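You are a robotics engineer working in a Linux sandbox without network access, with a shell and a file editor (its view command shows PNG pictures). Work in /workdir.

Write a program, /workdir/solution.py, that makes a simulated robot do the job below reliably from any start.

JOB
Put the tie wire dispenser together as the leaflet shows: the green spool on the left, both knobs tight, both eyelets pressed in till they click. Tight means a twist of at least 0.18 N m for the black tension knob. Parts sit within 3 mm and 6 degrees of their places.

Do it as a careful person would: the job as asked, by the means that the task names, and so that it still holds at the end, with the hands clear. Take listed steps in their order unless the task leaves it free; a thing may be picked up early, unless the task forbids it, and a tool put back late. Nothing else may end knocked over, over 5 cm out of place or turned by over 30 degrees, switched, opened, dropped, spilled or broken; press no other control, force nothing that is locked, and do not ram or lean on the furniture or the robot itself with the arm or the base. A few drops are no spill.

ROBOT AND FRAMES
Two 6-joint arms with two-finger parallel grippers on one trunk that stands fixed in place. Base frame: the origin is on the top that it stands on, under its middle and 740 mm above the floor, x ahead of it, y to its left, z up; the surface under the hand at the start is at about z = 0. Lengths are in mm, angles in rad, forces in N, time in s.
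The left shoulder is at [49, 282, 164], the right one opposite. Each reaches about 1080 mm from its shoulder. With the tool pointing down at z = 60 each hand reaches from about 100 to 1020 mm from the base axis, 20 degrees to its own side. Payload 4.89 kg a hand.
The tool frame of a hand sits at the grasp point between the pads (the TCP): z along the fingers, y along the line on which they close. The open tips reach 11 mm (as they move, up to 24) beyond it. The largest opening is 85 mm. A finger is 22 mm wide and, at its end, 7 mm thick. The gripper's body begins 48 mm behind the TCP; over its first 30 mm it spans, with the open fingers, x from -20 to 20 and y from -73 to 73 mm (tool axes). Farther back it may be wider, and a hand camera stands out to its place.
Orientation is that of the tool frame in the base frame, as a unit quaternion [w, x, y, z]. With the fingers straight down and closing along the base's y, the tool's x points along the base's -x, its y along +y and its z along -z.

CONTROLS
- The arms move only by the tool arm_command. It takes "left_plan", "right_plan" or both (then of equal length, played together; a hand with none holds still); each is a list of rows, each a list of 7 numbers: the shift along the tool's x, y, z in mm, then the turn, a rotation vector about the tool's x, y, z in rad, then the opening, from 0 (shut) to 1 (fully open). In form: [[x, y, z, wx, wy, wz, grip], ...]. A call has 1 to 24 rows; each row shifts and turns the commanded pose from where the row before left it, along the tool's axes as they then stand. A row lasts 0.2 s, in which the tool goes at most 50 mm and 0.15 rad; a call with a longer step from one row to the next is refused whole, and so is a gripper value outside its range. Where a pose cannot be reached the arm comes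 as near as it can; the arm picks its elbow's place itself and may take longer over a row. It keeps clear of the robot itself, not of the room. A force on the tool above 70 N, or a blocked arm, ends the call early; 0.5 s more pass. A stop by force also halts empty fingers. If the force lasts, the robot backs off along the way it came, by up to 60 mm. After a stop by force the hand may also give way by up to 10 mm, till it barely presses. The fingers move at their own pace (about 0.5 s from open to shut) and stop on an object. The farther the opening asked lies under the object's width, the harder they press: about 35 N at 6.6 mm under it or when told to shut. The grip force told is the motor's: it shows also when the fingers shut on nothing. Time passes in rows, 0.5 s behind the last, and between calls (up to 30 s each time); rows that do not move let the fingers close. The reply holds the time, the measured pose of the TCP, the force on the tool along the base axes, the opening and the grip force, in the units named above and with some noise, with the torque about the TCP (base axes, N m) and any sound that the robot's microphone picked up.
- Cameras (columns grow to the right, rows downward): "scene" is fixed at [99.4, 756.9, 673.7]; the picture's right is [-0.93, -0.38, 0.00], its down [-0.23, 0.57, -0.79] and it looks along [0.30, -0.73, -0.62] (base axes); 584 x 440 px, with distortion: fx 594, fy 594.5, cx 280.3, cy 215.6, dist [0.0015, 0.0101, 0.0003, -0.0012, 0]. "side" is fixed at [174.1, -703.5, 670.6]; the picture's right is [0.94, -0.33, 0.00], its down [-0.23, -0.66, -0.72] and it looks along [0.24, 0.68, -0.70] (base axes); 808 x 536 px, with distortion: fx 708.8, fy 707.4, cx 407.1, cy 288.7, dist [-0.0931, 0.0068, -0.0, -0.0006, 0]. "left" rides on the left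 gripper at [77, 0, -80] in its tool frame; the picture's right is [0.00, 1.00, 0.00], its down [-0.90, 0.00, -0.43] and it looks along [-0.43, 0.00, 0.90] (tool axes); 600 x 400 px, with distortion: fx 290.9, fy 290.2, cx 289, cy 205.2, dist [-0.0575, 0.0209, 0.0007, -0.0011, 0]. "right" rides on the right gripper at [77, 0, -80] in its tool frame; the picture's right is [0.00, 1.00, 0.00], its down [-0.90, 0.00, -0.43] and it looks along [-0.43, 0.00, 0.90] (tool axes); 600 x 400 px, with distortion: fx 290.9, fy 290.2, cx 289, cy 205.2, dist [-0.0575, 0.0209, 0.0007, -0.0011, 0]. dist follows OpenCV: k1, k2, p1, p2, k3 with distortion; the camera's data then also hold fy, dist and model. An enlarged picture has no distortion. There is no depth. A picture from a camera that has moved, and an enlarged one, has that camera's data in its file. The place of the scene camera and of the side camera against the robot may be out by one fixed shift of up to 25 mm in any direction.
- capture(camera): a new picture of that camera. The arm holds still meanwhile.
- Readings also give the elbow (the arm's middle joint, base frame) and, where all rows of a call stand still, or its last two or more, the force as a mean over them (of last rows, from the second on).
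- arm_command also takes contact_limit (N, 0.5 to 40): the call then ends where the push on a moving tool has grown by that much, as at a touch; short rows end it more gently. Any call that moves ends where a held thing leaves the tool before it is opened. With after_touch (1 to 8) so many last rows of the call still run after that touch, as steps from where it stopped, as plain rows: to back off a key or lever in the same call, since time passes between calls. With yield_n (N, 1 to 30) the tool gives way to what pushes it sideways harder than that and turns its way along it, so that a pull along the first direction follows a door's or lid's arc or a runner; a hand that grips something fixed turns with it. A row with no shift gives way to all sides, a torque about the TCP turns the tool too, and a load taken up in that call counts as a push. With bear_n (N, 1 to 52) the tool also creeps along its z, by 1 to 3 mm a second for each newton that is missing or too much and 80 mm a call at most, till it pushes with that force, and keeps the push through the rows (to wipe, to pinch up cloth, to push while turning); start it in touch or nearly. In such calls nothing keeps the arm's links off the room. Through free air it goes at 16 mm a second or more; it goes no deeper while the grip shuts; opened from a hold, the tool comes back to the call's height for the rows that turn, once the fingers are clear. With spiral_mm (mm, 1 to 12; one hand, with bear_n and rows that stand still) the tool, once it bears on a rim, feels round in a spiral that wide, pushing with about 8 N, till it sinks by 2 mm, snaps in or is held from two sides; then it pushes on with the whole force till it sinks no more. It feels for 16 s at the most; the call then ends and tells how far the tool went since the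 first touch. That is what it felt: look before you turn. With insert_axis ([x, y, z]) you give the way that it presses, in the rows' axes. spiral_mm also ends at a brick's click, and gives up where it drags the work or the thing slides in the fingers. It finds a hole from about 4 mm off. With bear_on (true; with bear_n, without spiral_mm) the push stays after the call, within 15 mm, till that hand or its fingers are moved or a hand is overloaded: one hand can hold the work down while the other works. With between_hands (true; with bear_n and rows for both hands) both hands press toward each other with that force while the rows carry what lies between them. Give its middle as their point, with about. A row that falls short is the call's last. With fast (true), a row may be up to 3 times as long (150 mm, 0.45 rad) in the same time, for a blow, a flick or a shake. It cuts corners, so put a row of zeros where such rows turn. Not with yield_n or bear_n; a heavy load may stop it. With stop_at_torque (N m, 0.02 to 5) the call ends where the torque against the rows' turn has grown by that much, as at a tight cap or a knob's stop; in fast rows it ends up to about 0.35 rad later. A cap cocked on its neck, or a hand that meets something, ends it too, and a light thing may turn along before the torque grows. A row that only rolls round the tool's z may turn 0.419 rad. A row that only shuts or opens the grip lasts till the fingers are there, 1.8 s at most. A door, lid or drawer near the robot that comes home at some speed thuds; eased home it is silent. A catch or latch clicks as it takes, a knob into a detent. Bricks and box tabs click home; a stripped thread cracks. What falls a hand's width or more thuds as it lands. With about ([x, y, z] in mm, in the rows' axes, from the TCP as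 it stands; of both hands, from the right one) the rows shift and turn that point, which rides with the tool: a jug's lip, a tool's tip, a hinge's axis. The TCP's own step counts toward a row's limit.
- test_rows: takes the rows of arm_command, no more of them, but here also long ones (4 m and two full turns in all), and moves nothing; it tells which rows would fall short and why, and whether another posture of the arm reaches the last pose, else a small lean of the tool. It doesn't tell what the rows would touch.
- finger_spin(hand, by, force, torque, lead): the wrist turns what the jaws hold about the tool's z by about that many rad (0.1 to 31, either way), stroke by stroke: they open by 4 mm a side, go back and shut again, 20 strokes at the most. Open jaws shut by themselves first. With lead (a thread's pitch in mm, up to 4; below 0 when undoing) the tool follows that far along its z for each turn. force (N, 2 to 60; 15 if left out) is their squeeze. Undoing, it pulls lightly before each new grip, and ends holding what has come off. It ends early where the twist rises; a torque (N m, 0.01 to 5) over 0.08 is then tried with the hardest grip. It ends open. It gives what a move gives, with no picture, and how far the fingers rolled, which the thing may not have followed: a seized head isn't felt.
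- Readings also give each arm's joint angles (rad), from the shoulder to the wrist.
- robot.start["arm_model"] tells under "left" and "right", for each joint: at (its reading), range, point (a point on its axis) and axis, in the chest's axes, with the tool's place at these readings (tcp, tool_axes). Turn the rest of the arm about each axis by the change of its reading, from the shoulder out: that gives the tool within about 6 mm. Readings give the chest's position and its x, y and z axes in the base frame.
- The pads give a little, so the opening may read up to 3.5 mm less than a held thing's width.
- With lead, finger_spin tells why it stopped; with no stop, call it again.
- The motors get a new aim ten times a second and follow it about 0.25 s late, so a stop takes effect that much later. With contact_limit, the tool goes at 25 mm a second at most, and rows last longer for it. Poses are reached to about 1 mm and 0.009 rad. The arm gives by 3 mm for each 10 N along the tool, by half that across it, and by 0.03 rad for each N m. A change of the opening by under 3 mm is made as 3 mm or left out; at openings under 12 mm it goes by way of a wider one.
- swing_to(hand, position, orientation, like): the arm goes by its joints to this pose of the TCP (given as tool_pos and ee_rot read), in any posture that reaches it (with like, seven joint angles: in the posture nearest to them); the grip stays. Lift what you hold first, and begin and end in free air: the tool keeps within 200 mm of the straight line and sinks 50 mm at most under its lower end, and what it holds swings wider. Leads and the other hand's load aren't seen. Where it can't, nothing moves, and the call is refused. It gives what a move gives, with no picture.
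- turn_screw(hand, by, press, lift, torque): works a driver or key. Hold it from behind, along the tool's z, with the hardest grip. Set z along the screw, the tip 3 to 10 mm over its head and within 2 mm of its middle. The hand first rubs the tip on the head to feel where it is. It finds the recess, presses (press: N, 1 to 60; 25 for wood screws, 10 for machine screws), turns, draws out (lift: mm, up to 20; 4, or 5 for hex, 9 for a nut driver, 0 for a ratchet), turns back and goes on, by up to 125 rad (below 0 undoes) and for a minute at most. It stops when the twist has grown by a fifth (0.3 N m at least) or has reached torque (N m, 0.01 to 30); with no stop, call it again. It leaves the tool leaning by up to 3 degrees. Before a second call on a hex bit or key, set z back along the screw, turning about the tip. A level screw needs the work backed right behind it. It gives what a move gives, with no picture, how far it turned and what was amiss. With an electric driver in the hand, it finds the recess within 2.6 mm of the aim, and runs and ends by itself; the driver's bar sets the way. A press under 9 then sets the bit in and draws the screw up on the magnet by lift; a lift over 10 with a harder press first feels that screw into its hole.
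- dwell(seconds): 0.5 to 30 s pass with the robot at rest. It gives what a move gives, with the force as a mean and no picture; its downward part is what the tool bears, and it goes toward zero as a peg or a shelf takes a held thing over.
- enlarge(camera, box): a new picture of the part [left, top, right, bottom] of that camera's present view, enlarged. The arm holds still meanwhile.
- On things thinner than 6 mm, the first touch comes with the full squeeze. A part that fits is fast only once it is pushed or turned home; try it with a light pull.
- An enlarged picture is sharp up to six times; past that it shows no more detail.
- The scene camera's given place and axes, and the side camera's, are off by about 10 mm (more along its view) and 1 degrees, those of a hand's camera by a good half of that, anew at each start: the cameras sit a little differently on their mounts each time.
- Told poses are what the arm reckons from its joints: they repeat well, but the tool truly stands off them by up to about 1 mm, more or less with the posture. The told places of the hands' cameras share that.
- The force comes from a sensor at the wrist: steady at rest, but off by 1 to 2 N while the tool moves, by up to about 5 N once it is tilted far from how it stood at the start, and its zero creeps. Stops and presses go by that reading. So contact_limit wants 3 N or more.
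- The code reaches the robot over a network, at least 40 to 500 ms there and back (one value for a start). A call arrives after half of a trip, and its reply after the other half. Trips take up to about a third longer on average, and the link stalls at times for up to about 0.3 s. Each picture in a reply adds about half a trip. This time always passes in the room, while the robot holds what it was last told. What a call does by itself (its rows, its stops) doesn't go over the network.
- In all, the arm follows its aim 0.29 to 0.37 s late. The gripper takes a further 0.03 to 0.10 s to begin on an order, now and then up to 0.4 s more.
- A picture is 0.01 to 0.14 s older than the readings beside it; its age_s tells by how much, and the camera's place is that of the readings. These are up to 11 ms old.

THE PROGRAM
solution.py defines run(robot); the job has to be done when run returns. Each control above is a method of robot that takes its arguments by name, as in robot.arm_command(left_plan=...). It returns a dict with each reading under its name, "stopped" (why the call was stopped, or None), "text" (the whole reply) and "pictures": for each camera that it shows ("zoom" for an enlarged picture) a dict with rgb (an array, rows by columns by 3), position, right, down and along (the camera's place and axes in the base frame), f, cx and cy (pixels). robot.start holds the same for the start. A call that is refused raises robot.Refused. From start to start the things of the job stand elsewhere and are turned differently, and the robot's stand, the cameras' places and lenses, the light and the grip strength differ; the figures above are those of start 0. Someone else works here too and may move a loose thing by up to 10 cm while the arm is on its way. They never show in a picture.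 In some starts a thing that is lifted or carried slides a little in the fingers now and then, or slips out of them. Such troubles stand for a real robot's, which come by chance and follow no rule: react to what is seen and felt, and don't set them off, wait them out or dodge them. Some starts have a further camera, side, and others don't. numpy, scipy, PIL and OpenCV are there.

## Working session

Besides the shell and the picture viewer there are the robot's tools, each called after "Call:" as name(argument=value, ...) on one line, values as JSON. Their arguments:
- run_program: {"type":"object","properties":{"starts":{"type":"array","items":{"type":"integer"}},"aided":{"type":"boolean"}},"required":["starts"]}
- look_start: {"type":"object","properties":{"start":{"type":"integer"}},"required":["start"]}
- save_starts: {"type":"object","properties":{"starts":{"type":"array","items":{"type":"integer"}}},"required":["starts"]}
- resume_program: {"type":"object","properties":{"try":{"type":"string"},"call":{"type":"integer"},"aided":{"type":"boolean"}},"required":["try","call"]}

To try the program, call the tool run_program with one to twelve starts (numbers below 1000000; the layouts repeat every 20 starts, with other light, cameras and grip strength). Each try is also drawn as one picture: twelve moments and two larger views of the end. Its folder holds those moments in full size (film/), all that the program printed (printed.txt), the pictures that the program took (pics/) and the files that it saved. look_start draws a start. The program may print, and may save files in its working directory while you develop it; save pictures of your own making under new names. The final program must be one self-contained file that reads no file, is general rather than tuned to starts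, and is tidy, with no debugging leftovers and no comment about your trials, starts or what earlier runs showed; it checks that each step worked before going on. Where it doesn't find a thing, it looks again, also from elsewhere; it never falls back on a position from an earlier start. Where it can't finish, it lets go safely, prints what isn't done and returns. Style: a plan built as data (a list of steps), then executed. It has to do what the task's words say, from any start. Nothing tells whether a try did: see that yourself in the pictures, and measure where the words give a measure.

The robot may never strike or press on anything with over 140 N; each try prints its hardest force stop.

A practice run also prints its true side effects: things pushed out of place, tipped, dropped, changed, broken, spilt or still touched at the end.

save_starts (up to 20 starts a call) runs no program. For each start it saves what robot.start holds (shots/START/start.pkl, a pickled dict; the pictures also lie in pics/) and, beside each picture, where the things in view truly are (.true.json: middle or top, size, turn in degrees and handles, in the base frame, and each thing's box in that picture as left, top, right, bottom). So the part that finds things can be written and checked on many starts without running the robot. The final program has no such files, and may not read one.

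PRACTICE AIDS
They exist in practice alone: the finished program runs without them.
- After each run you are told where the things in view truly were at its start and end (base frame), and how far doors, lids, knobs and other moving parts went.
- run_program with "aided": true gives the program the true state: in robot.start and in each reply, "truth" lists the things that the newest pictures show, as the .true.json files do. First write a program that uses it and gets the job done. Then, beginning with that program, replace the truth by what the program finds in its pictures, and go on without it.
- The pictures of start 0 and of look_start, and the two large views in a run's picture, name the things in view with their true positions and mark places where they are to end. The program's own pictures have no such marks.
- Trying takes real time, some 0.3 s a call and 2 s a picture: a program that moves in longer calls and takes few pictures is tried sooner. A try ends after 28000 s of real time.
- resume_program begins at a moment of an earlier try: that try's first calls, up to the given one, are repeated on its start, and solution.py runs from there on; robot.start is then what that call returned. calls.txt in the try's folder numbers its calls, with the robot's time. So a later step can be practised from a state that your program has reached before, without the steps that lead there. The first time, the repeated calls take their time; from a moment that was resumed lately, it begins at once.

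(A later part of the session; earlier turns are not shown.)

```bash
cd /workdir && ls -la . src dev && cat src/00_head.py src/10_geometry.py src/20_parts.py
```

```text
.:
total 56
drwxr-xr-x  9 agent agent 4096 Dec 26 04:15 .
drwxr-xr-x 22 root  root  4096 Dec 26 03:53 ..
drwxr-xr-x  2 agent agent 4096 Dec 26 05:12 dev
-rw-r--r--  1 agent agent  586 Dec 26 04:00 lst.py
-rw-r--r--  1 agent agent  797 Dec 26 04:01 mont.py
drwxr-xr-x  2 agent agent 4096 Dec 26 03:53 pics
drwxr-xr-x 18 agent agent 4096 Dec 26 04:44 runs
drwxr-xr-x 22 agent agent 4096 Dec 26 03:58 shots
-rw-r--r--  1 agent agent 8230 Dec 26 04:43 solution.py
drwxr-xr-x  2 agent agent 4096 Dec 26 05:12 src
drwxr-xr-x  3 agent agent 4096 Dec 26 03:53 start0
drwxr-xr-x  2 agent agent 4096 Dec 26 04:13 v

dev:
total 132
drwxr-xr-x 2 agent agent  4096 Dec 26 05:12 .
drwxr-xr-x 9 agent agent  4096 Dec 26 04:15 ..
-rw-r--r-- 1 agent agent  1382 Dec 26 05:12 base.py
-rw-r--r-- 1 agent agent   913 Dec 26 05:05 c1.py
-rw-r--r-- 1 agent agent  1090 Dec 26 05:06 c2.py
-rw-r--r-- 1 agent agent   922 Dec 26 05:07 c3.py
-rw-r--r-- 1 agent agent  2156 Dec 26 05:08 c4.py
-rw-r--r-- 1 agent agent  1513 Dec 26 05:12 c5.py
-rw-r--r-- 1 agent agent  4198 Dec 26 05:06 cal.pkl
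-rw-r--r-- 1 agent agent  1263 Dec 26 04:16 cal.py
-rw-r--r-- 1 agent agent   407 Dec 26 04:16 cal0.pkl
-rw-r--r-- 1 agent agent   431 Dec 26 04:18 cal1.pkl
-rw-r--r-- 1 agent agent  2852 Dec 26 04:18 cal2.py
-rw-r--r-- 1 agent agent  1110 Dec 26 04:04 e1.py
-rw-r--r-- 1 agent agent  2105 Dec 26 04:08 e2.py
-rw-r--r-- 1 agent agent  2933 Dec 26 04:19 e3.py
-rw-r--r-- 1 agent agent  1943 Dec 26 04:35 e4.py
-rw-r--r-- 1 agent agent  5200 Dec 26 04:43 e5.py
-rw-r--r-- 1 agent agent 30153 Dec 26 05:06 fits.pkl
-rw-r--r-- 1 agent agent  3030 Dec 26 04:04 lib0.py
-rw-r--r-- 1 agent agent   797 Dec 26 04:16 mont.py
-rw-r--r-- 1 agent agent   321 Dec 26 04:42 show.py
-rw-r--r-- 1 agent agent   964 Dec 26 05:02 t.py
-rw-r--r-- 1 agent agent  3876 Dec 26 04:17 v0.py

src:
total 52
drwxr-xr-x 2 agent agent  4096 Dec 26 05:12 .
drwxr-xr-x 9 agent agent  4096 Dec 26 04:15 ..
-rw-r--r-- 1 agent agent   246 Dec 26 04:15 00_head.py
-rw-r--r-- 1 agent agent  5540 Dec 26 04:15 10_geometry.py
-rw-r--r-- 1 agent agent  4993 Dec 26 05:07 20_parts.py
-rw-r--r-- 1 agent agent 10288 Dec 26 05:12 30_vision.py
-rw-r--r-- 1 agent agent  9451 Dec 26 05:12 35_finding.py
"""Assembles the tie wire dispenser as its leaflet shows."""
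import itertools
from dataclasses import dataclass, field
from functools import cached_property, lru_cache

import cv2
import numpy as np
from scipy.spatial.transform import Rotation


# ---------------------------------------------------------------------------
# Geometry
# ---------------------------------------------------------------------------
X_AXIS, Y_AXIS, UP = np.eye(3)


def rot(vector):
    return Rotation.from_rotvec(vector).as_matrix()


def rotvec(matrix):
    return Rotation.from_matrix(matrix).as_rotvec()


def norm(v):
    return np.linalg.norm(v, axis=-1)


def unit(v):
    v = np.asarray(v, float)
    return v / np.maximum(norm(v), 1e-9)[..., None]


def angle(a, b):
    return np.arccos(np.clip(np.sum(unit(a) * unit(b), -1), -1, 1))


def turn_onto(a, b):
    """The least rotation that takes direction a to direction b."""
    axis = np.cross(a, b)
    if norm(axis) < 1e-9:
        axis = np.cross(a, X_AXIS if abs(a[0]) < 0.9 else Y_AXIS)
    return rot(unit(axis) * angle(a, b))


def downward(yaw=0.0, pitch=0.0):
    """Tool axes with the fingers down; a positive pitch swings them toward the camera's side."""
    return rot(UP * yaw) @ np.diag([-1.0, 1.0, -1.0]) @ rot(Y_AXIS * pitch)


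class Pose:
    """A rigid placement: position p and axes R."""

    def __init__(self, p=(0, 0, 0), R=np.eye(3)):
        self.p, self.R = np.array(p, float), np.array(R, float)

    def __matmul__(self, other):
        return Pose(self.world(other.p), self.R @ other.R)

    @property
    def z(self):
        return self.R[:, 2]

    def inverse(self):
        return Pose(-self.p @ self.R, self.R.T)

    def world(self, points):
        return np.asarray(points, float) @ self.R.T + self.p

    def local(self, points):
        return (np.asarray(points, float) - self.p) @ self.R

    def shifted(self, shift):
        return Pose(self.p + shift, self.R)

    def toward(self, other, share):
        turn = rot(rotvec(self.R.T @ other.R) * share)
        return Pose(self.p + (other.p - self.p) * share, self.R @ turn)

    def gap(self, other):
        """Distance and angle to another pose."""
        return norm(other.p - self.p), norm(rotvec(self.R.T @ other.R))


def circle(x, y, z, radius, count):
    a = (np.arange(count) + 0.5) * 2 * np.pi / count
    radial = np.stack([np.cos(a), np.sin(a), 0 * a], 1)
    return radial * radius + [x, y, z], np.cross(UP, radial)


def line(a, b, spacing):
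    a, b = np.asarray(a, float), np.asarray(b, float)
    count = int(np.clip(norm(b - a) / spacing + 0.3, 2, 60))
    share = (np.arange(count)[:, None] + 0.5) / count
    return a + (b - a) * share, np.tile(unit(b - a), (count, 1))


class Shape:
    """A solid of upright rods (x, y, z0, z1, r) and boxes (x0, x1, y0, y1, z0, z1).

    rims (x, y, z, r) are circles seen on its faces; spacing is that of its edge samples.
    """

    def __init__(self, rods=(), boxes=(), rims=(), spacing=2.5):
        self.rods = np.array(rods, float).reshape(-1, 5)
        self.boxes = np.sort(np.array(boxes, float).reshape(-1, 3, 2), axis=2)
        self.spacing = spacing
        circles = [(x, y, z, r) for x, y, z0, z1, r in self.rods for z in (z0, z1)] + list(rims)
        edges = [circle(*c, int(np.clip(6.3 * c[3] / spacing, 16, 48))) for c in circles]
        for box in self.boxes:
            corners = np.array(list(itertools.product(*box)))
            edges += [line(corners[i], corners[i | bit], spacing)
                      for i in range(8) for bit in (1, 2, 4) if not i & bit]
        self.points, self.tangents = (np.concatenate(e) for e in zip(*edges))
        self.radius = norm(self.points).max()

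    def outline(self, eye):
        """Points and tangents of all edges, with the rods' flanks as they show from eye."""
        edges = [(self.points, self.tangents)]
        for x, y, z0, z1, r in self.rods:
            bearing = np.arctan2(eye[1] - y, eye[0] - x)
            spread = np.arccos(r / max(np.hypot(eye[0] - x, eye[1] - y), r))
            for a in (bearing - spread, bearing + spread):
                foot = [x + r * np.cos(a), y + r * np.sin(a)]
                edges.append(line(foot + [z0], foot + [z1], self.spacing))
        return (np.concatenate(e) for e in zip(*edges))

    def hides(self, points, eye, grow=-0.15):
        """Which of the points the solid, grown by that much, hides from eye."""
        ray = eye - points + 1e-9
        hidden = np.zeros(len(points), bool)
        for box in self.boxes:
            t = np.sort((box + [-grow, grow] - points[:, :, None]) / ray[:, :, None], axis=2)
            hidden |= np.maximum(t[:, :, 0].max(1), 0) < np.minimum(t[:, :, 1].min(1), 1)
        for x, y, z0, z1, r in self.rods:
            t = np.sort(([z0 - grow, z1 + grow] - points[:, 2:]) / ray[:, 2:], axis=1)
            offset, flat = points[:, :2] - [x, y], ray[:, :2]
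            a = np.sum(flat ** 2, 1)
            middle = -np.sum(offset * flat, 1) / a
            half = np.sqrt(np.maximum(middle ** 2 - (np.sum(offset ** 2, 1) - (r + grow) ** 2) / a, 0))
            hidden |= (np.maximum(np.maximum(t[:, 0], middle - half), 0)
                       < np.minimum(np.minimum(t[:, 1], middle + half), 1))
        return hidden

    def distance(self, points):
        """Signed distance of points from the solid."""
        excesses = [np.abs(points - box.mean(1)) - np.ptp(box, axis=1) / 2 for box in self.boxes]
        excesses += [np.stack([norm(points[..., :2] - [x, y]) - r,
                               np.abs(points[..., 2] - (z0 + z1) / 2) - (z1 - z0) / 2], -1)
                     for x, y, z0, z1, r in self.rods]
        return np.min([norm(np.maximum(e, 0)) + np.minimum(e.max(-1), 0) for e in excesses], axis=0)




# ---------------------------------------------------------------------------
# The dispenser's parts, the work board and the gripper
# ---------------------------------------------------------------------------
@dataclass(frozen=True, eq=False)
class Kind:
    """A sort of part. Its origin is the middle of the body that the fingers take, z its axis."""
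    name: str
    shape: Shape
    width: float        # across that body
    height: float       # of that body
    stand: float        # of the origin over a top that the part stands on
    colour: str
    count: int
    reversible: bool = True


def ring(radius, height, bore, spacing):
    return Shape([(0, 0, -height / 2, height / 2, radius)], spacing=spacing,
                 rims=[(0, 0, -height / 2, bore), (0, 0, height / 2, bore)])


SPOOL = Shape([(0, 0, -25, -22, 27.4), (0, 0, -22, 22, 26.4), (0, 0, 22, 25, 27.4)],
              rims=[(0, 0, -25, 7.5), (0, 0, 25, 7.5)], spacing=4)
EYELET_HOLE_Y, LEG_Y = 48.0, 72.0
PAD = Kind("brake pad", ring(20.78, 8.4, 6.3, 2.8), 42, 9, 4.5, "cork", 2)
GREEN_SPOOL = Kind("green spool", SPOOL, 54.8, 50, 25, "green", 1)
BARE_SPOOL = Kind("bare spool", SPOOL, 54.8, 50, 25, "grey", 1)
COLLAR = Kind("thrust collar", ring(12.87, 11.4, 6.4, 2), 26, 12, 6, "blue", 2)
KNOB = Kind("tension knob", Shape([(0, 0, -5.5, 5.4, 15.5), (0, 0, -10.5, -5.5, 9.3)],
                                  rims=[(0, 0, 5.4, 5), (0, 0, -10.5, 5)], spacing=2.2),
            31.6, 11, 10.5, "black", 2, False)
EYELET = Kind("guide eyelet", Shape([(0, 0, -5, 5, 8.9), (0, 0, -12, -5, 5)],
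                                    rims=[(0, 0, 5, 3.7)], spacing=1.5), 18, 10, 12, "white", 2, False)
BRIDGE = Kind("guide bridge", Shape([(0, s * LEG_Y, -54, -4, 5) for s in (-1, 1)], [(-11, 11, -84, 84, -4, 4)],
                                    [(0, s * EYELET_HOLE_Y, z, 5.4) for s in (-1, 1) for z in (-4, 4)], 4),
              22, 8, 54, "grey", 1, False)
KINDS = (GREEN_SPOOL, BARE_SPOOL, PAD, COLLAR, KNOB, EYELET, BRIDGE)

# Foot and board share one frame: its origin lies on the board under the middle of the foot.
SPINDLE_X, SPINDLE_Y, SPINDLE_TOP = 27.3, 48.0, 95.0
SOCKET_X, SOCKET_TOP, PLATE_TOP, BOARD_TOP = -41.7, 31.0, 16.0, 14.0
FOOT = Shape(
    [rod for s in (-1, 1) for rod in ((SOCKET_X, s * LEG_Y, 15.5, 30.8, 10.75),
                                      (SPINDLE_X, s * SPINDLE_Y, 15.5, 82.8, 5.9),
                                      (SPINDLE_X, s * SPINDLE_Y, 84.8, 94, 3.9))],
    [(-63.85, 63.85, -93.73, 93.73, 1, 14.7)],
    [rim for s in (-1, 1) for rim in ((SOCKET_X, s * LEG_Y, 30.8, 5.9),
                                      (SPINDLE_X, s * SPINDLE_Y, SPINDLE_TOP, 3))])
BOARD = Shape(boxes=[(-160, 140, -430, 430, -BOARD_TOP, 0), (-73, 73, -103, 103, 0, 6),
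                     (73, 107, -379.5, -200.5, 0, 14), (-17, 17, -337, -233, 0, 7.5)], spacing=8)


@dataclass(eq=False)
class Thing:
    """A solid at a place; kind is set where it is one of the parts."""
    shape: Shape
    pose: Pose
    kind: Kind = None

    def moved(self, pose):
        return Thing(self.shape, pose, self.kind)

    def hides(self, points, eye, grow=-0.15):
        return self.shape.hides(self.pose.local(points), self.pose.local(eye), grow)

    def edges(self, eye, screens=()):
        """Points and tangents of the edges that show from eye, past the screens."""
        local_eye = self.pose.local(eye)
        points, tangents = self.shape.outline(local_eye)
        shown = ~self.shape.hides(points, local_eye)
        points, tangents = self.pose.world(points[shown]), tangents[shown] @ self.pose.R.T
        for screen in screens:
            shown = ~screen.hides(points, eye, 1.0)
            points, tangents = points[shown], tangents[shown]
        return points, tangents


def part_at(kind, pose):
    return Thing(kind.shape, pose, kind)


MAX_OPENING, PAD_HALF, PAD_LENGTH = 85.0, 11.0, 37.5
CAMERA = Pose([77, 0, -80], np.array([[0, 1, 0], [-0.9023, 0, -0.4311], [-0.4311, 0, 0.9023]]).T)
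CAMERA_PITCH = 0.4456       # the pitch of the tool at which its camera looks straight down


def tip(opening):
    """How far the fingertips reach beyond the TCP."""
    return np.sqrt(57.3 ** 2 - (opening / 2 - 6) ** 2) - 33.1


@lru_cache(None)
def fingers(opening):
    """Both fingers in the tool frame, pads first."""
    y, z = opening / 2, tip(opening)
    links = [(PAD_HALF, y, y + 7.5, z - PAD_LENGTH, z),
             (PAD_HALF, y + 7, y + 14, z - PAD_LENGTH, z - 6),
             (14, y + 7, y + 23, z - PAD_LENGTH, z - 22),
             (20, y, y + 32, z - 58, z - PAD_LENGTH)]
    return Shape(boxes=[(-x, x, s * y0, s * y1, z0, z1) for x, y0, y1, z0, z1 in links for s in (-1, 1)],
                 spacing=3.5)


HAND = Shape([(0, 0, -142, -102, 43)],
             [(-22, 22, -30, 30, -102, -48), (-20, 20, -70, 70, -100, -52),
              (62, 102, -24, 24, -114, -72), (38, 70, -16, 16, -142, -105), (-58, -28, -22, 22, -122, -78)],
             spacing=12)
```

```bash
cd /workdir && cat src/30_vision.py src/35_finding.py
```

```text
# ---------------------------------------------------------------------------
# Pictures: edges, colours, and fitting shapes to them
# ---------------------------------------------------------------------------
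class View:
    """An enlarged picture of a hand's camera.

    mount corrects the camera's told place, tones are taken against the reference,
    and screens are things known to stand in the way.
    """

    def __init__(self, picture, mount=Pose(), reference=(0, 0, 0), screens=()):
        u, _, vt = np.linalg.svd(np.array([picture[axis] for axis in ("right", "down", "along")]).T)
        self.told = Pose(picture["position"], u @ vt)
        self.camera = self.told @ mount
        self.f, self.middle = picture["f"], np.array([picture["cx"], picture["cy"]])
        self.size = np.array(picture["rgb"].shape[1::-1])
        self.screens = list(screens)
        level = np.log(cv2.GaussianBlur(picture["rgb"].astype(np.float32), (0, 0), 0.9) + 18)
        light = level.mean(2)
        hue = cv2.GaussianBlur(level - light[..., None], (0, 0), 0.9)
        self.tones = np.dstack([light, 1.6 * (hue[..., 0] - hue[..., 1]), 2.4 * hue[..., 2]])
        self.tones -= np.float32(reference)

    def project(self, points):
        x = self.camera.local(points)
        return self.f * x[..., :2] / np.maximum(x[..., 2:], 1) + self.middle

    def on_level(self, pixels, z):
        """Where the rays through the pixels meet the level z."""
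        x = (np.asarray(pixels, float) - self.middle) / self.f
        ray = np.concatenate([x, np.ones_like(x[..., :1])], -1) @ self.camera.R.T
        return self.camera.p + ray * (z - self.camera.p[2]) / np.minimum(ray[..., 2:], -0.05)

    def shows(self, pixels, margin=4):
        return ((pixels > margin) & (pixels < self.size - 1 - margin)).all(-1)

    def grain(self, point):
        """The size of a pixel at that point."""
        return max(self.camera.local(point)[2], 1) / self.f

    def sample(self, image, pixels):
        pixels = pixels.astype(np.float32)
        return cv2.remap(image, pixels[..., 0], pixels[..., 1], cv2.INTER_LINEAR, borderMode=cv2.BORDER_REPLICATE)

    def outline(self, thing):
        """A thing's visible edge points, with their pixels and their normals in the picture."""
        points, tangents = thing.edges(self.camera.p, self.screens)
        pixels = self.project(points)
        along = self.project(points + 0.1 * tangents) - pixels
        shown = self.shows(pixels) & (norm(along) > 0.03 / self.grain(thing.pose.p))
        return points[shown], pixels[shown], unit(along[shown])[:, ::-1] * [1, -1]

    def trace(self, pixels, normals, reach):
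        """Offset and strength of the likeliest edge within reach pixels along each normal."""
        steps = np.arange(-reach - 2, reach + 3)
        track = pixels[:, None] + steps[:, None] * normals[:, None]
        across = normals[:, None, ::-1] * [1, -1]
        profile = np.mean([self.sample(self.tones, track + s * across) for s in (-1.5, 0, 1.5)], axis=0)
        slope = norm(profile[:, 2:] - profile[:, :-2]) / 2
        before, here, after = slope[:, :-2], slope[:, 1:-1], slope[:, 2:]
        offset = steps[2:-2] + 0.5 * (before - after) / np.minimum(before - 2 * here + after, -1e-9)
        peak = (here >= before) & (here > after) & (here > 0.012)
        merit = peak * np.sqrt(np.minimum(here, 0.15)) * np.exp(-0.5 * (offset / (0.6 * reach)) ** 2)
        best = np.arange(len(pixels)), merit.argmax(1)
        return offset[best], here[best] * (merit[best] > 0)

    def misfit(self, thing, reach):
        """Edge points, their gaps (mm) to the picture's edges, the gaps' gradients, and weights."""
        points, pixels, normals = self.outline(thing)
        if len(points) == 0:
            return points, np.zeros(0), points, np.zeros(0)
        grain = self.grain(points.mean(0))
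        offset, strength = self.trace(pixels, normals, int(np.clip(reach / grain, 2, 40)))
        x = self.camera.local(points)
        gradient = np.column_stack([normals, -np.sum(normals * x[:, :2], 1) / x[:, 2]])
        gradient *= grain * self.f / x[:, 2:]
        return points, np.where(strength > 0, offset * grain, 0), gradient, np.minimum(strength / 0.05, 1)

    def match(self, thing):
        """The share, 0 to 1, of a thing's outline that the picture bears out."""
        tolerance = max(0.4, 0.9 * self.grain(thing.pose.p))
        points, gap, _, weight = self.misfit(thing, 2 * tolerance)
        return np.sum(np.sqrt(weight) * np.exp(-0.5 * (gap / tolerance) ** 2)) / max(len(points), 30)

    def edge_maps(self, shrink):
        """For eight directions, how near each pixel of the shrunk picture lies to such an edge."""
        tones = cv2.resize(self.tones, None, fx=1 / shrink, fy=1 / shrink, interpolation=cv2.INTER_AREA)
        gx, gy = (cv2.Sobel(tones, cv2.CV_32F, dx, 1 - dx) / 8 for dx in (1, 0))
        xx, xy, yy = (gx * gx).sum(2), (gx * gy).sum(2), (gy * gy).sum(2)
        bearing, strength = 0.5 * np.arctan2(2 * xy, xx - yy), np.sqrt(xx + yy)
        grid = np.dstack(np.meshgrid(*map(np.arange, strength.shape[::-1])))
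        normal = np.dstack([np.cos(bearing), np.sin(bearing)])
        crest = (strength >= self.sample(strength, grid + normal)) & (strength >= self.sample(strength, grid - normal))
        value = crest * np.clip((strength - 0.008) / 0.04, 0, 1)
        maps = [cv2.dilate((value * np.cos(bearing - k * np.pi / 8) ** 16).astype(np.float32), CROSS) for k in range(8)]
        return np.array([cv2.GaussianBlur(m, (0, 0), 0.8) for m in maps])


CROSS = cv2.getStructuringElement(cv2.MORPH_CROSS, (3, 3))
FREE, FIXED = 0.0, 1e4
LEVER = np.array([1, 1, 1, 30, 30, 30])     # mm that a unit of shift and of turn count as


def robust_step(jacobian, gap, weight, scale, stiffness, strain):
    """A least-squares step that discounts outliers and is drawn toward undoing the strain."""
    step = np.zeros(len(stiffness))
    for _ in range(6):
        w = weight / (1 + ((gap - jacobian @ step) / scale) ** 2)
        step = np.linalg.solve(jacobian.T @ (jacobian * w[:, None]) + np.diag(stiffness + 0.03),
                               jacobian.T @ (w * gap) - stiffness * strain)
    return step


def fit(thing, views, reaches, stiffness=(FREE,) * 6, axes=np.eye(3)):
    """Moves a thing till its outline lies on the pictures' edges, looking within each reach (mm) in turn.

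    stiffness ties it to where it was: along, then about, the given axes.
    """
    start, stiffness = thing.pose, np.array(stiffness, float)
    for reach in reaches:
        found = [view.misfit(thing, reach) for view in views]
        points, gap, weight = (np.concatenate([f[i] for f in found]) for i in (0, 1, 3))
        gradient = np.concatenate([f[2] @ view.camera.R.T for f, view in zip(found, views)])
        pose = thing.pose
        jacobian = np.hstack([gradient @ axes, np.cross(points - pose.p, gradient) @ axes]) / LEVER
        strain = np.concatenate([(pose.p - start.p) @ axes, rotvec(pose.R @ start.R.T) @ axes]) * LEVER
        step = robust_step(jacobian, gap, weight, max(0.15, reach / 4), stiffness, strain) / LEVER
        thing = thing.moved(Pose(pose.p + axes @ step[:3], rot(axes @ step[3:]) @ pose.R))
    return thing


def sweep(view, guesses, span, cell, keep):
    """Slides each guess across the picture by up to span (mm), in cells of that size; gives the best few."""
    grain = view.grain(guesses[0].pose.p)
    shrink = max(1.0, cell / grain)
    cells = int(span / grain / shrink) + 1
    maps = np.pad(view.edge_maps(shrink), [(0, 0), (cells, cells), (cells, cells)])
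    windows = np.lib.stride_tricks.sliding_window_view(maps, (2 * cells + 1,) * 2, axis=(1, 2))
    results = []
    for guess in guesses:
        _, pixels, normals = view.outline(guess)
        if len(pixels) < 20:
            continue
        u, v = np.minimum((pixels + 0.5) / shrink, np.array(windows.shape[2:0:-1]) - 1).astype(int).T
        direction = np.round(np.arctan2(normals[:, 1], normals[:, 0]) * 8 / np.pi).astype(int) % 8
        votes = windows[direction, v, u].mean(0)
        row, column = np.unravel_index(votes.argmax(), votes.shape)
        shift = (np.array([column, row]) - cells) * shrink * view.grain(guess.pose.p)
        results.append((votes.max(), guess.moved(guess.pose.shifted(view.camera.R[:, :2] @ shift))))
    return [thing for _, thing in sorted(results, key=lambda r: -r[0])[:keep]]


def calibrate(foot, views):
    """Fits the foot's place and the camera's mount together; gives both."""
    sightings = []
    for view in views:
        guesses = [foot.moved(Pose(foot.pose.p + view.camera.z * depth, rot(UP * yaw) @ foot.pose.R))
                   for depth in np.linspace(-18, 18, 7) for yaw in (-0.035, 0, 0.035)]
        fits = [fit(guess, [view], (2.5, 2, 1.5, 1.5, 1, 1), (0, 0, 0, 2, 2, 0))
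                for guess in sweep(view, guesses, 25, 1.0, 3)]
        sightings.append(view.camera.inverse() @ max(fits or [foot], key=view.match).pose)
    mount, strain = Pose(), np.zeros(10)
    lever = np.array([1, 1, 1, 80, 1, 1, 1, 200, 200, 200])
    stiffness = np.array([0, 0, 0.3, 0] + [0.03] * 6)
    for turn, scale in enumerate((20, 4, 1, 0.5, 0.4, 0.3, 0.25, 0.2, 0.15, 0.15)):
        rows = []
        for view, sighting in zip(views, sightings):
            view.camera = view.told @ mount
            seen = view.camera @ sighting if turn < 3 else foot.pose
            points, gap, local, weight = view.misfit(foot.moved(seen), min(4 * scale, 1.5))
            gradient = local @ view.camera.R.T
            gap = gap + np.sum(gradient * (points - foot.pose.world(seen.local(points))), 1)
            rows.append(np.column_stack([gap, weight, gradient, np.cross(points - foot.pose.p, gradient)[:, 2],
                                         -local, np.cross(local, view.camera.local(points))]))
        rows = np.concatenate(rows)
        step = robust_step(rows[:, 2:] / lever, rows[:, 0], rows[:, 1], scale, stiffness, strain)
        strain += step
        step = step / lever
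        foot = foot.moved(Pose(foot.pose.p + step[:3], rot(UP * step[3]) @ foot.pose.R))
        mount = mount @ Pose(step[4:7], rot(step[7:]))
    for view in views:
        view.camera = view.told @ mount
    return foot, mount


# ---------------------------------------------------------------------------
# Finding things in pictures
# ---------------------------------------------------------------------------
# Ranges of lightness, red over green, and blue, against the wood of the board.
COLOURS = {
    "cork": [(-1.6, 0.15, -0.7), (0.2, 0.48, -0.15)],
    "blue": [(-2.0, -1.6, 0.72), (0.6, -0.4, 2.4)],
    "green": [(-2.0, -2.2, 0.2), (0.3, -0.62, 1.1)],
    "black": [(-2.4, -0.42, -0.08), (-0.33, 0.06, 0.62)],
    "white": [(-0.75, -0.42, -0.03), (1.2, 0.02, 0.6)],
    "grey": [(-1.6, -0.48, 0.12), (1.0, -0.06, 0.7)],
    "cloth": [(-1.6, 0.42, -1.1), (0.4, 1.2, -0.3)],
}
CELL = 1.5
GRID = np.dstack(np.meshgrid(np.arange(40, 720, CELL), np.arange(-800, 800, CELL), [22.0])).astype(np.float32)
GOOD_MATCH = 0.6


def coloured(tones, colour):
    low, high = COLOURS[colour]
    return ((tones >= low) & (tones <= high)).all(-1)


def from_above(view):
    """The picture's tones laid out on GRID, and where it shows any."""
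    pixels = view.project(GRID)
    return view.sample(view.tones, pixels), view.shows(pixels)


def patches(mask, least_area):
    """The smallest rectangle (middle, sides, yaw) around each large patch of a mask on GRID."""
    mask = cv2.morphologyEx(mask.astype(np.uint8), cv2.MORPH_OPEN, np.ones((7, 7)))
    for contour in cv2.findContours(mask, cv2.RETR_EXTERNAL, cv2.CHAIN_APPROX_SIMPLE)[0]:
        if cv2.contourArea(contour) * CELL ** 2 > least_area:
            middle, sides, degrees = cv2.minAreaRect(GRID[contour[:, 0, 1], contour[:, 0, 0], :2])
            yield middle, np.array(sides), np.radians(degrees)


def find_foot(view):
    """The foot, roughly, as a red oblong of its size; None if the picture shows none."""
    tones, shown = from_above(view)
    red = shown & (tones[..., 1] + 0.6 * tones[..., 2] > 0.17) & (tones[..., 2] > -0.85)
    guesses = []
    for middle, sides, yaw in patches(red, 15000):
        if norm(np.sort(sides) - [130, 190]) < 35:
            yaw += np.pi / 2 * (sides[0] > sides[1])
            guesses += [Thing(FOOT, Pose([*middle, BOARD_TOP], rot(UP * (yaw + half)))) for half in (0, np.pi)]
    fits = [fit(foot, [view], (5, 4, 3, 2), (0, 0, 0.3, FIXED, FIXED, 0)) for foot in guesses]
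    return max(fits, key=view.match, default=None)


def wood_tone(view, foot):
    """The board's tone in this picture, against which colours are judged."""
    spots = np.array([(x, y, 0) for x in range(-150, 131, 20) for y in range(-410, 411, 20) if abs(y) > 110])
    pixels = view.project(foot.pose.world(spots))
    return np.median(view.sample(view.tones, pixels[view.shows(pixels)][None])[0], axis=0)


def find_heaps(view):
    """Boxes around the heaps of cloth that the picture shows."""
    tones, shown = from_above(view)
    return [Thing(Shape(boxes=[(-x, x, -y, y, 0, 45), (25 - x, x - 25, 25 - y, y - 25, 0, 130)], spacing=20),
                  Pose([*middle, 0], rot(UP * yaw)))
            for middle, sides, yaw in patches(shown & coloured(tones, "cloth"), 8000) for x, y in [sides / 2]]


def near_edges(things, view, width):
    """Where on GRID the things' edges show."""
    mask = np.zeros(GRID.shape[:2], np.uint8)
    for thing in things:
        points, tangents = thing.edges(view.camera.p)
        ends = [(view.on_level(view.project(points + s * tangents), GRID[0, 0, 2]) - GRID[0, 0])[:, :2] / CELL
                for s in (-8, 8)]
        cv2.polylines(mask, list(np.round(np.stack(ends, 1)).astype(np.int32)), False, 1, int(width / CELL))
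    return mask > 0


def round_leads(kind, view, board):
    """Places where a patch of a round part's colour and size shows, each with its merit."""
    tones, shown = from_above(view)
    levels = np.clip((tones - np.median(tones[shown], axis=0)) * 60 + 128, 0, 255).astype(np.uint8)
    contrast = (levels.astype(np.float32) - cv2.medianBlur(levels, 2 * int(1.3 * kind.width) + 1)) / 60
    mask = coloured(tones, kind.colour)
    if kind.colour == "white":
        mask &= contrast[..., 0] > 0.12
    elif kind.colour == "black":
        mask &= contrast[..., 0] < -0.2
    elif kind.colour == "cork":
        mask &= (board.shape.distance(board.pose.local(GRID + [0, 0, 2])) > 2.1)
    elif kind.shape is SPOOL:
        mask |= coloured(tones, "grey") & (norm(contrast) > 0.17)
    inner, outer = (cv2.blur((mask & shown).astype(np.float32), (int(k * kind.width / CELL) | 1,) * 2)
                    for k in (0.8, 2.0))
    merit = cv2.GaussianBlur(inner - 1.5 * outer, (0, 0), 2)
    peaks = (merit > 0.12) & (merit == cv2.dilate(merit, np.ones((int(1.2 * kind.width / CELL) | 1,) * 2)))
    return [(m, part_at(kind, Pose(p))) for m, p in zip(merit[peaks], GRID[peaks])]


def bar_leads(view, fixtures):
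    """Places and bearings of long straight edges beside something grey, each with its merit."""
    tones, shown = from_above(view)
    unknown = cv2.erode(shown.astype(np.uint8), np.ones((5, 5))).astype(bool) & ~near_edges(fixtures, view, 7)
    grey = cv2.dilate(coloured(tones, "grey").astype(np.uint8), np.ones((5, 5))) > 0
    leads = []
    for channel in (0, 2):
        levels = np.clip(tones[..., channel] * 130 + 140, 0, 255).astype(np.uint8)
        segments = cv2.createLineSegmentDetector().detect(levels)[0]
        for a, b in [] if segments is None else segments.reshape(-1, 2, 2):
            if 40 < norm(b - a) * CELL < 190:
                column, row = np.clip(line(a, b, 2)[0], 0, np.array(grey.shape[::-1]) - 1).astype(int).T
                share = np.mean((unknown & grey)[row, column])
                if share > 0.6:
                    axes = rot(UP * np.arctan2(a[0] - b[0], b[1] - a[1]))
                    leads.append((share * norm(b - a) * CELL / 170,
                                  part_at(BRIDGE, Pose(GRID[row, column].mean(0), axes))))
    return leads


def attitudes(lead, view):
    """The ways in which a part might lie where a lead shows."""
    kind, pixel = lead.kind, view.project(lead.pose.p)
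    if kind is BRIDGE:
        rolls = [0, 180] + [s * r for s in (-1, 1) for r in (25, 45, 57, 68, 80, 92, 110)]
        return [lead.moved(Pose(view.on_level(pixel, 20 + 45 * max(np.cos(roll), 0)),
                                lead.pose.R @ rot(UP * yaw) @ rot(X_AXIS * pitch) @ rot(Y_AXIS * roll)))
                for roll in np.radians(rolls) for pitch in (-0.14, 0, 0.14) for yaw in (-0.03, 0, 0.03)]
    count = 110 if kind.reversible else 220
    z = np.linspace(1, 0 if kind.reversible else -1, count)
    bearing = np.arange(count) * np.pi * (3 - 5 ** 0.5)
    axes = np.column_stack([np.sqrt(1 - z * z) * np.cos(bearing), np.sqrt(1 - z * z) * np.sin(bearing), z])
    return [lead.moved(Pose(lead.pose.p, turn_onto(UP, axis))) for axis in axes]


def colour_agrees(part, view):
    """Whether the part's surface, as far as it shows, has its colour; None where too little of it shows."""
    kind, eye = part.kind, view.camera.p
    if kind is BRIDGE:
        skin = [line([x, -80, z], [x, 80, z], 5)[0] for x, z in ((11, 0), (-11, 0), (8, 4), (-8, -4))]
    elif kind.shape is SPOOL:
        skin = [circle(0, 0, z, 26.4, 36)[0] for z in (-12, 0, 12)]
    else:
        skin = [circle(0, 0, s * kind.height / 2, 0.38 * kind.width, 24)[0] for s in (-1, 1)]
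        skin += [circle(0, 0, 0, kind.width / 2, 24)[0]]
    points = part.pose.world(np.concatenate(skin))
    for screen, grow in [(part, -0.15)] + [(screen, 1.0) for screen in view.screens]:
        points = points[~screen.hides(points, eye, grow)]
    pixels = view.project(points)
    pixels = pixels[view.shows(pixels)]
    if len(pixels) < 8 or kind.shape is SPOOL and abs(part.pose.z @ unit(eye - part.pose.p)) > 0.985:
        return None
    return np.mean(coloured(view.sample(view.tones, pixels[None])[0], kind.colour)) > 0.35


def mean_match(thing, views):
    return np.mean([view.match(thing) for view in views])


def fineness(kind):
    """The size of a sweep's cells for this kind, and the reaches of the fit that follows."""
    cell = 1.6 if kind is BRIDGE else kind.shape.radius / 22
    return cell, np.array([3, 2, 1.5, 1, 1, 0.7, 0.7]) * np.clip(cell, 0.7, 1.3)


def recognise(guesses, views, span):
    """The part as it best fits the views, starting from the guesses; None if they don't bear it out.

    A part that may as well be standing upright is taken to be so.
    """
    kind = guesses[0].kind
    cell, reaches = fineness(kind)
    fits = [fit(fit(guess, [view], reaches[:4]), views, np.r_[6, 4, reaches] if len(views) > 1 else reaches[4:])
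            for view in views for guess in sweep(view, guesses, span, cell, 6)]
    if not fits:
        return None
    best = max(fits, key=lambda part: mean_match(part, views))
    if kind.reversible and best.pose.z[2] < 0:
        best = best.moved(best.pose @ Pose(R=rot(X_AXIS * np.pi)))
    if best.pose.z[2] > 0.94:
        level = turn_onto(best.pose.z, UP) @ best.pose.R
        top = best.pose.world([0, 0, kind.height / 2])
        upright = fit(best.moved(Pose(top - UP * kind.height / 2, level)), views, reaches, (0, 0, 0, FIXED, FIXED, 0))
        if mean_match(upright, views) > mean_match(best, views) - (0.09 if len(views) == 1 else 0.03):
            best = upright
    colours = [colour_agrees(best, view) for view in views]
    if min(view.match(best) for view in views) > GOOD_MATCH - 0.08 and mean_match(best, views) > GOOD_MATCH:
        return best if any(colours) else None
    return None
```

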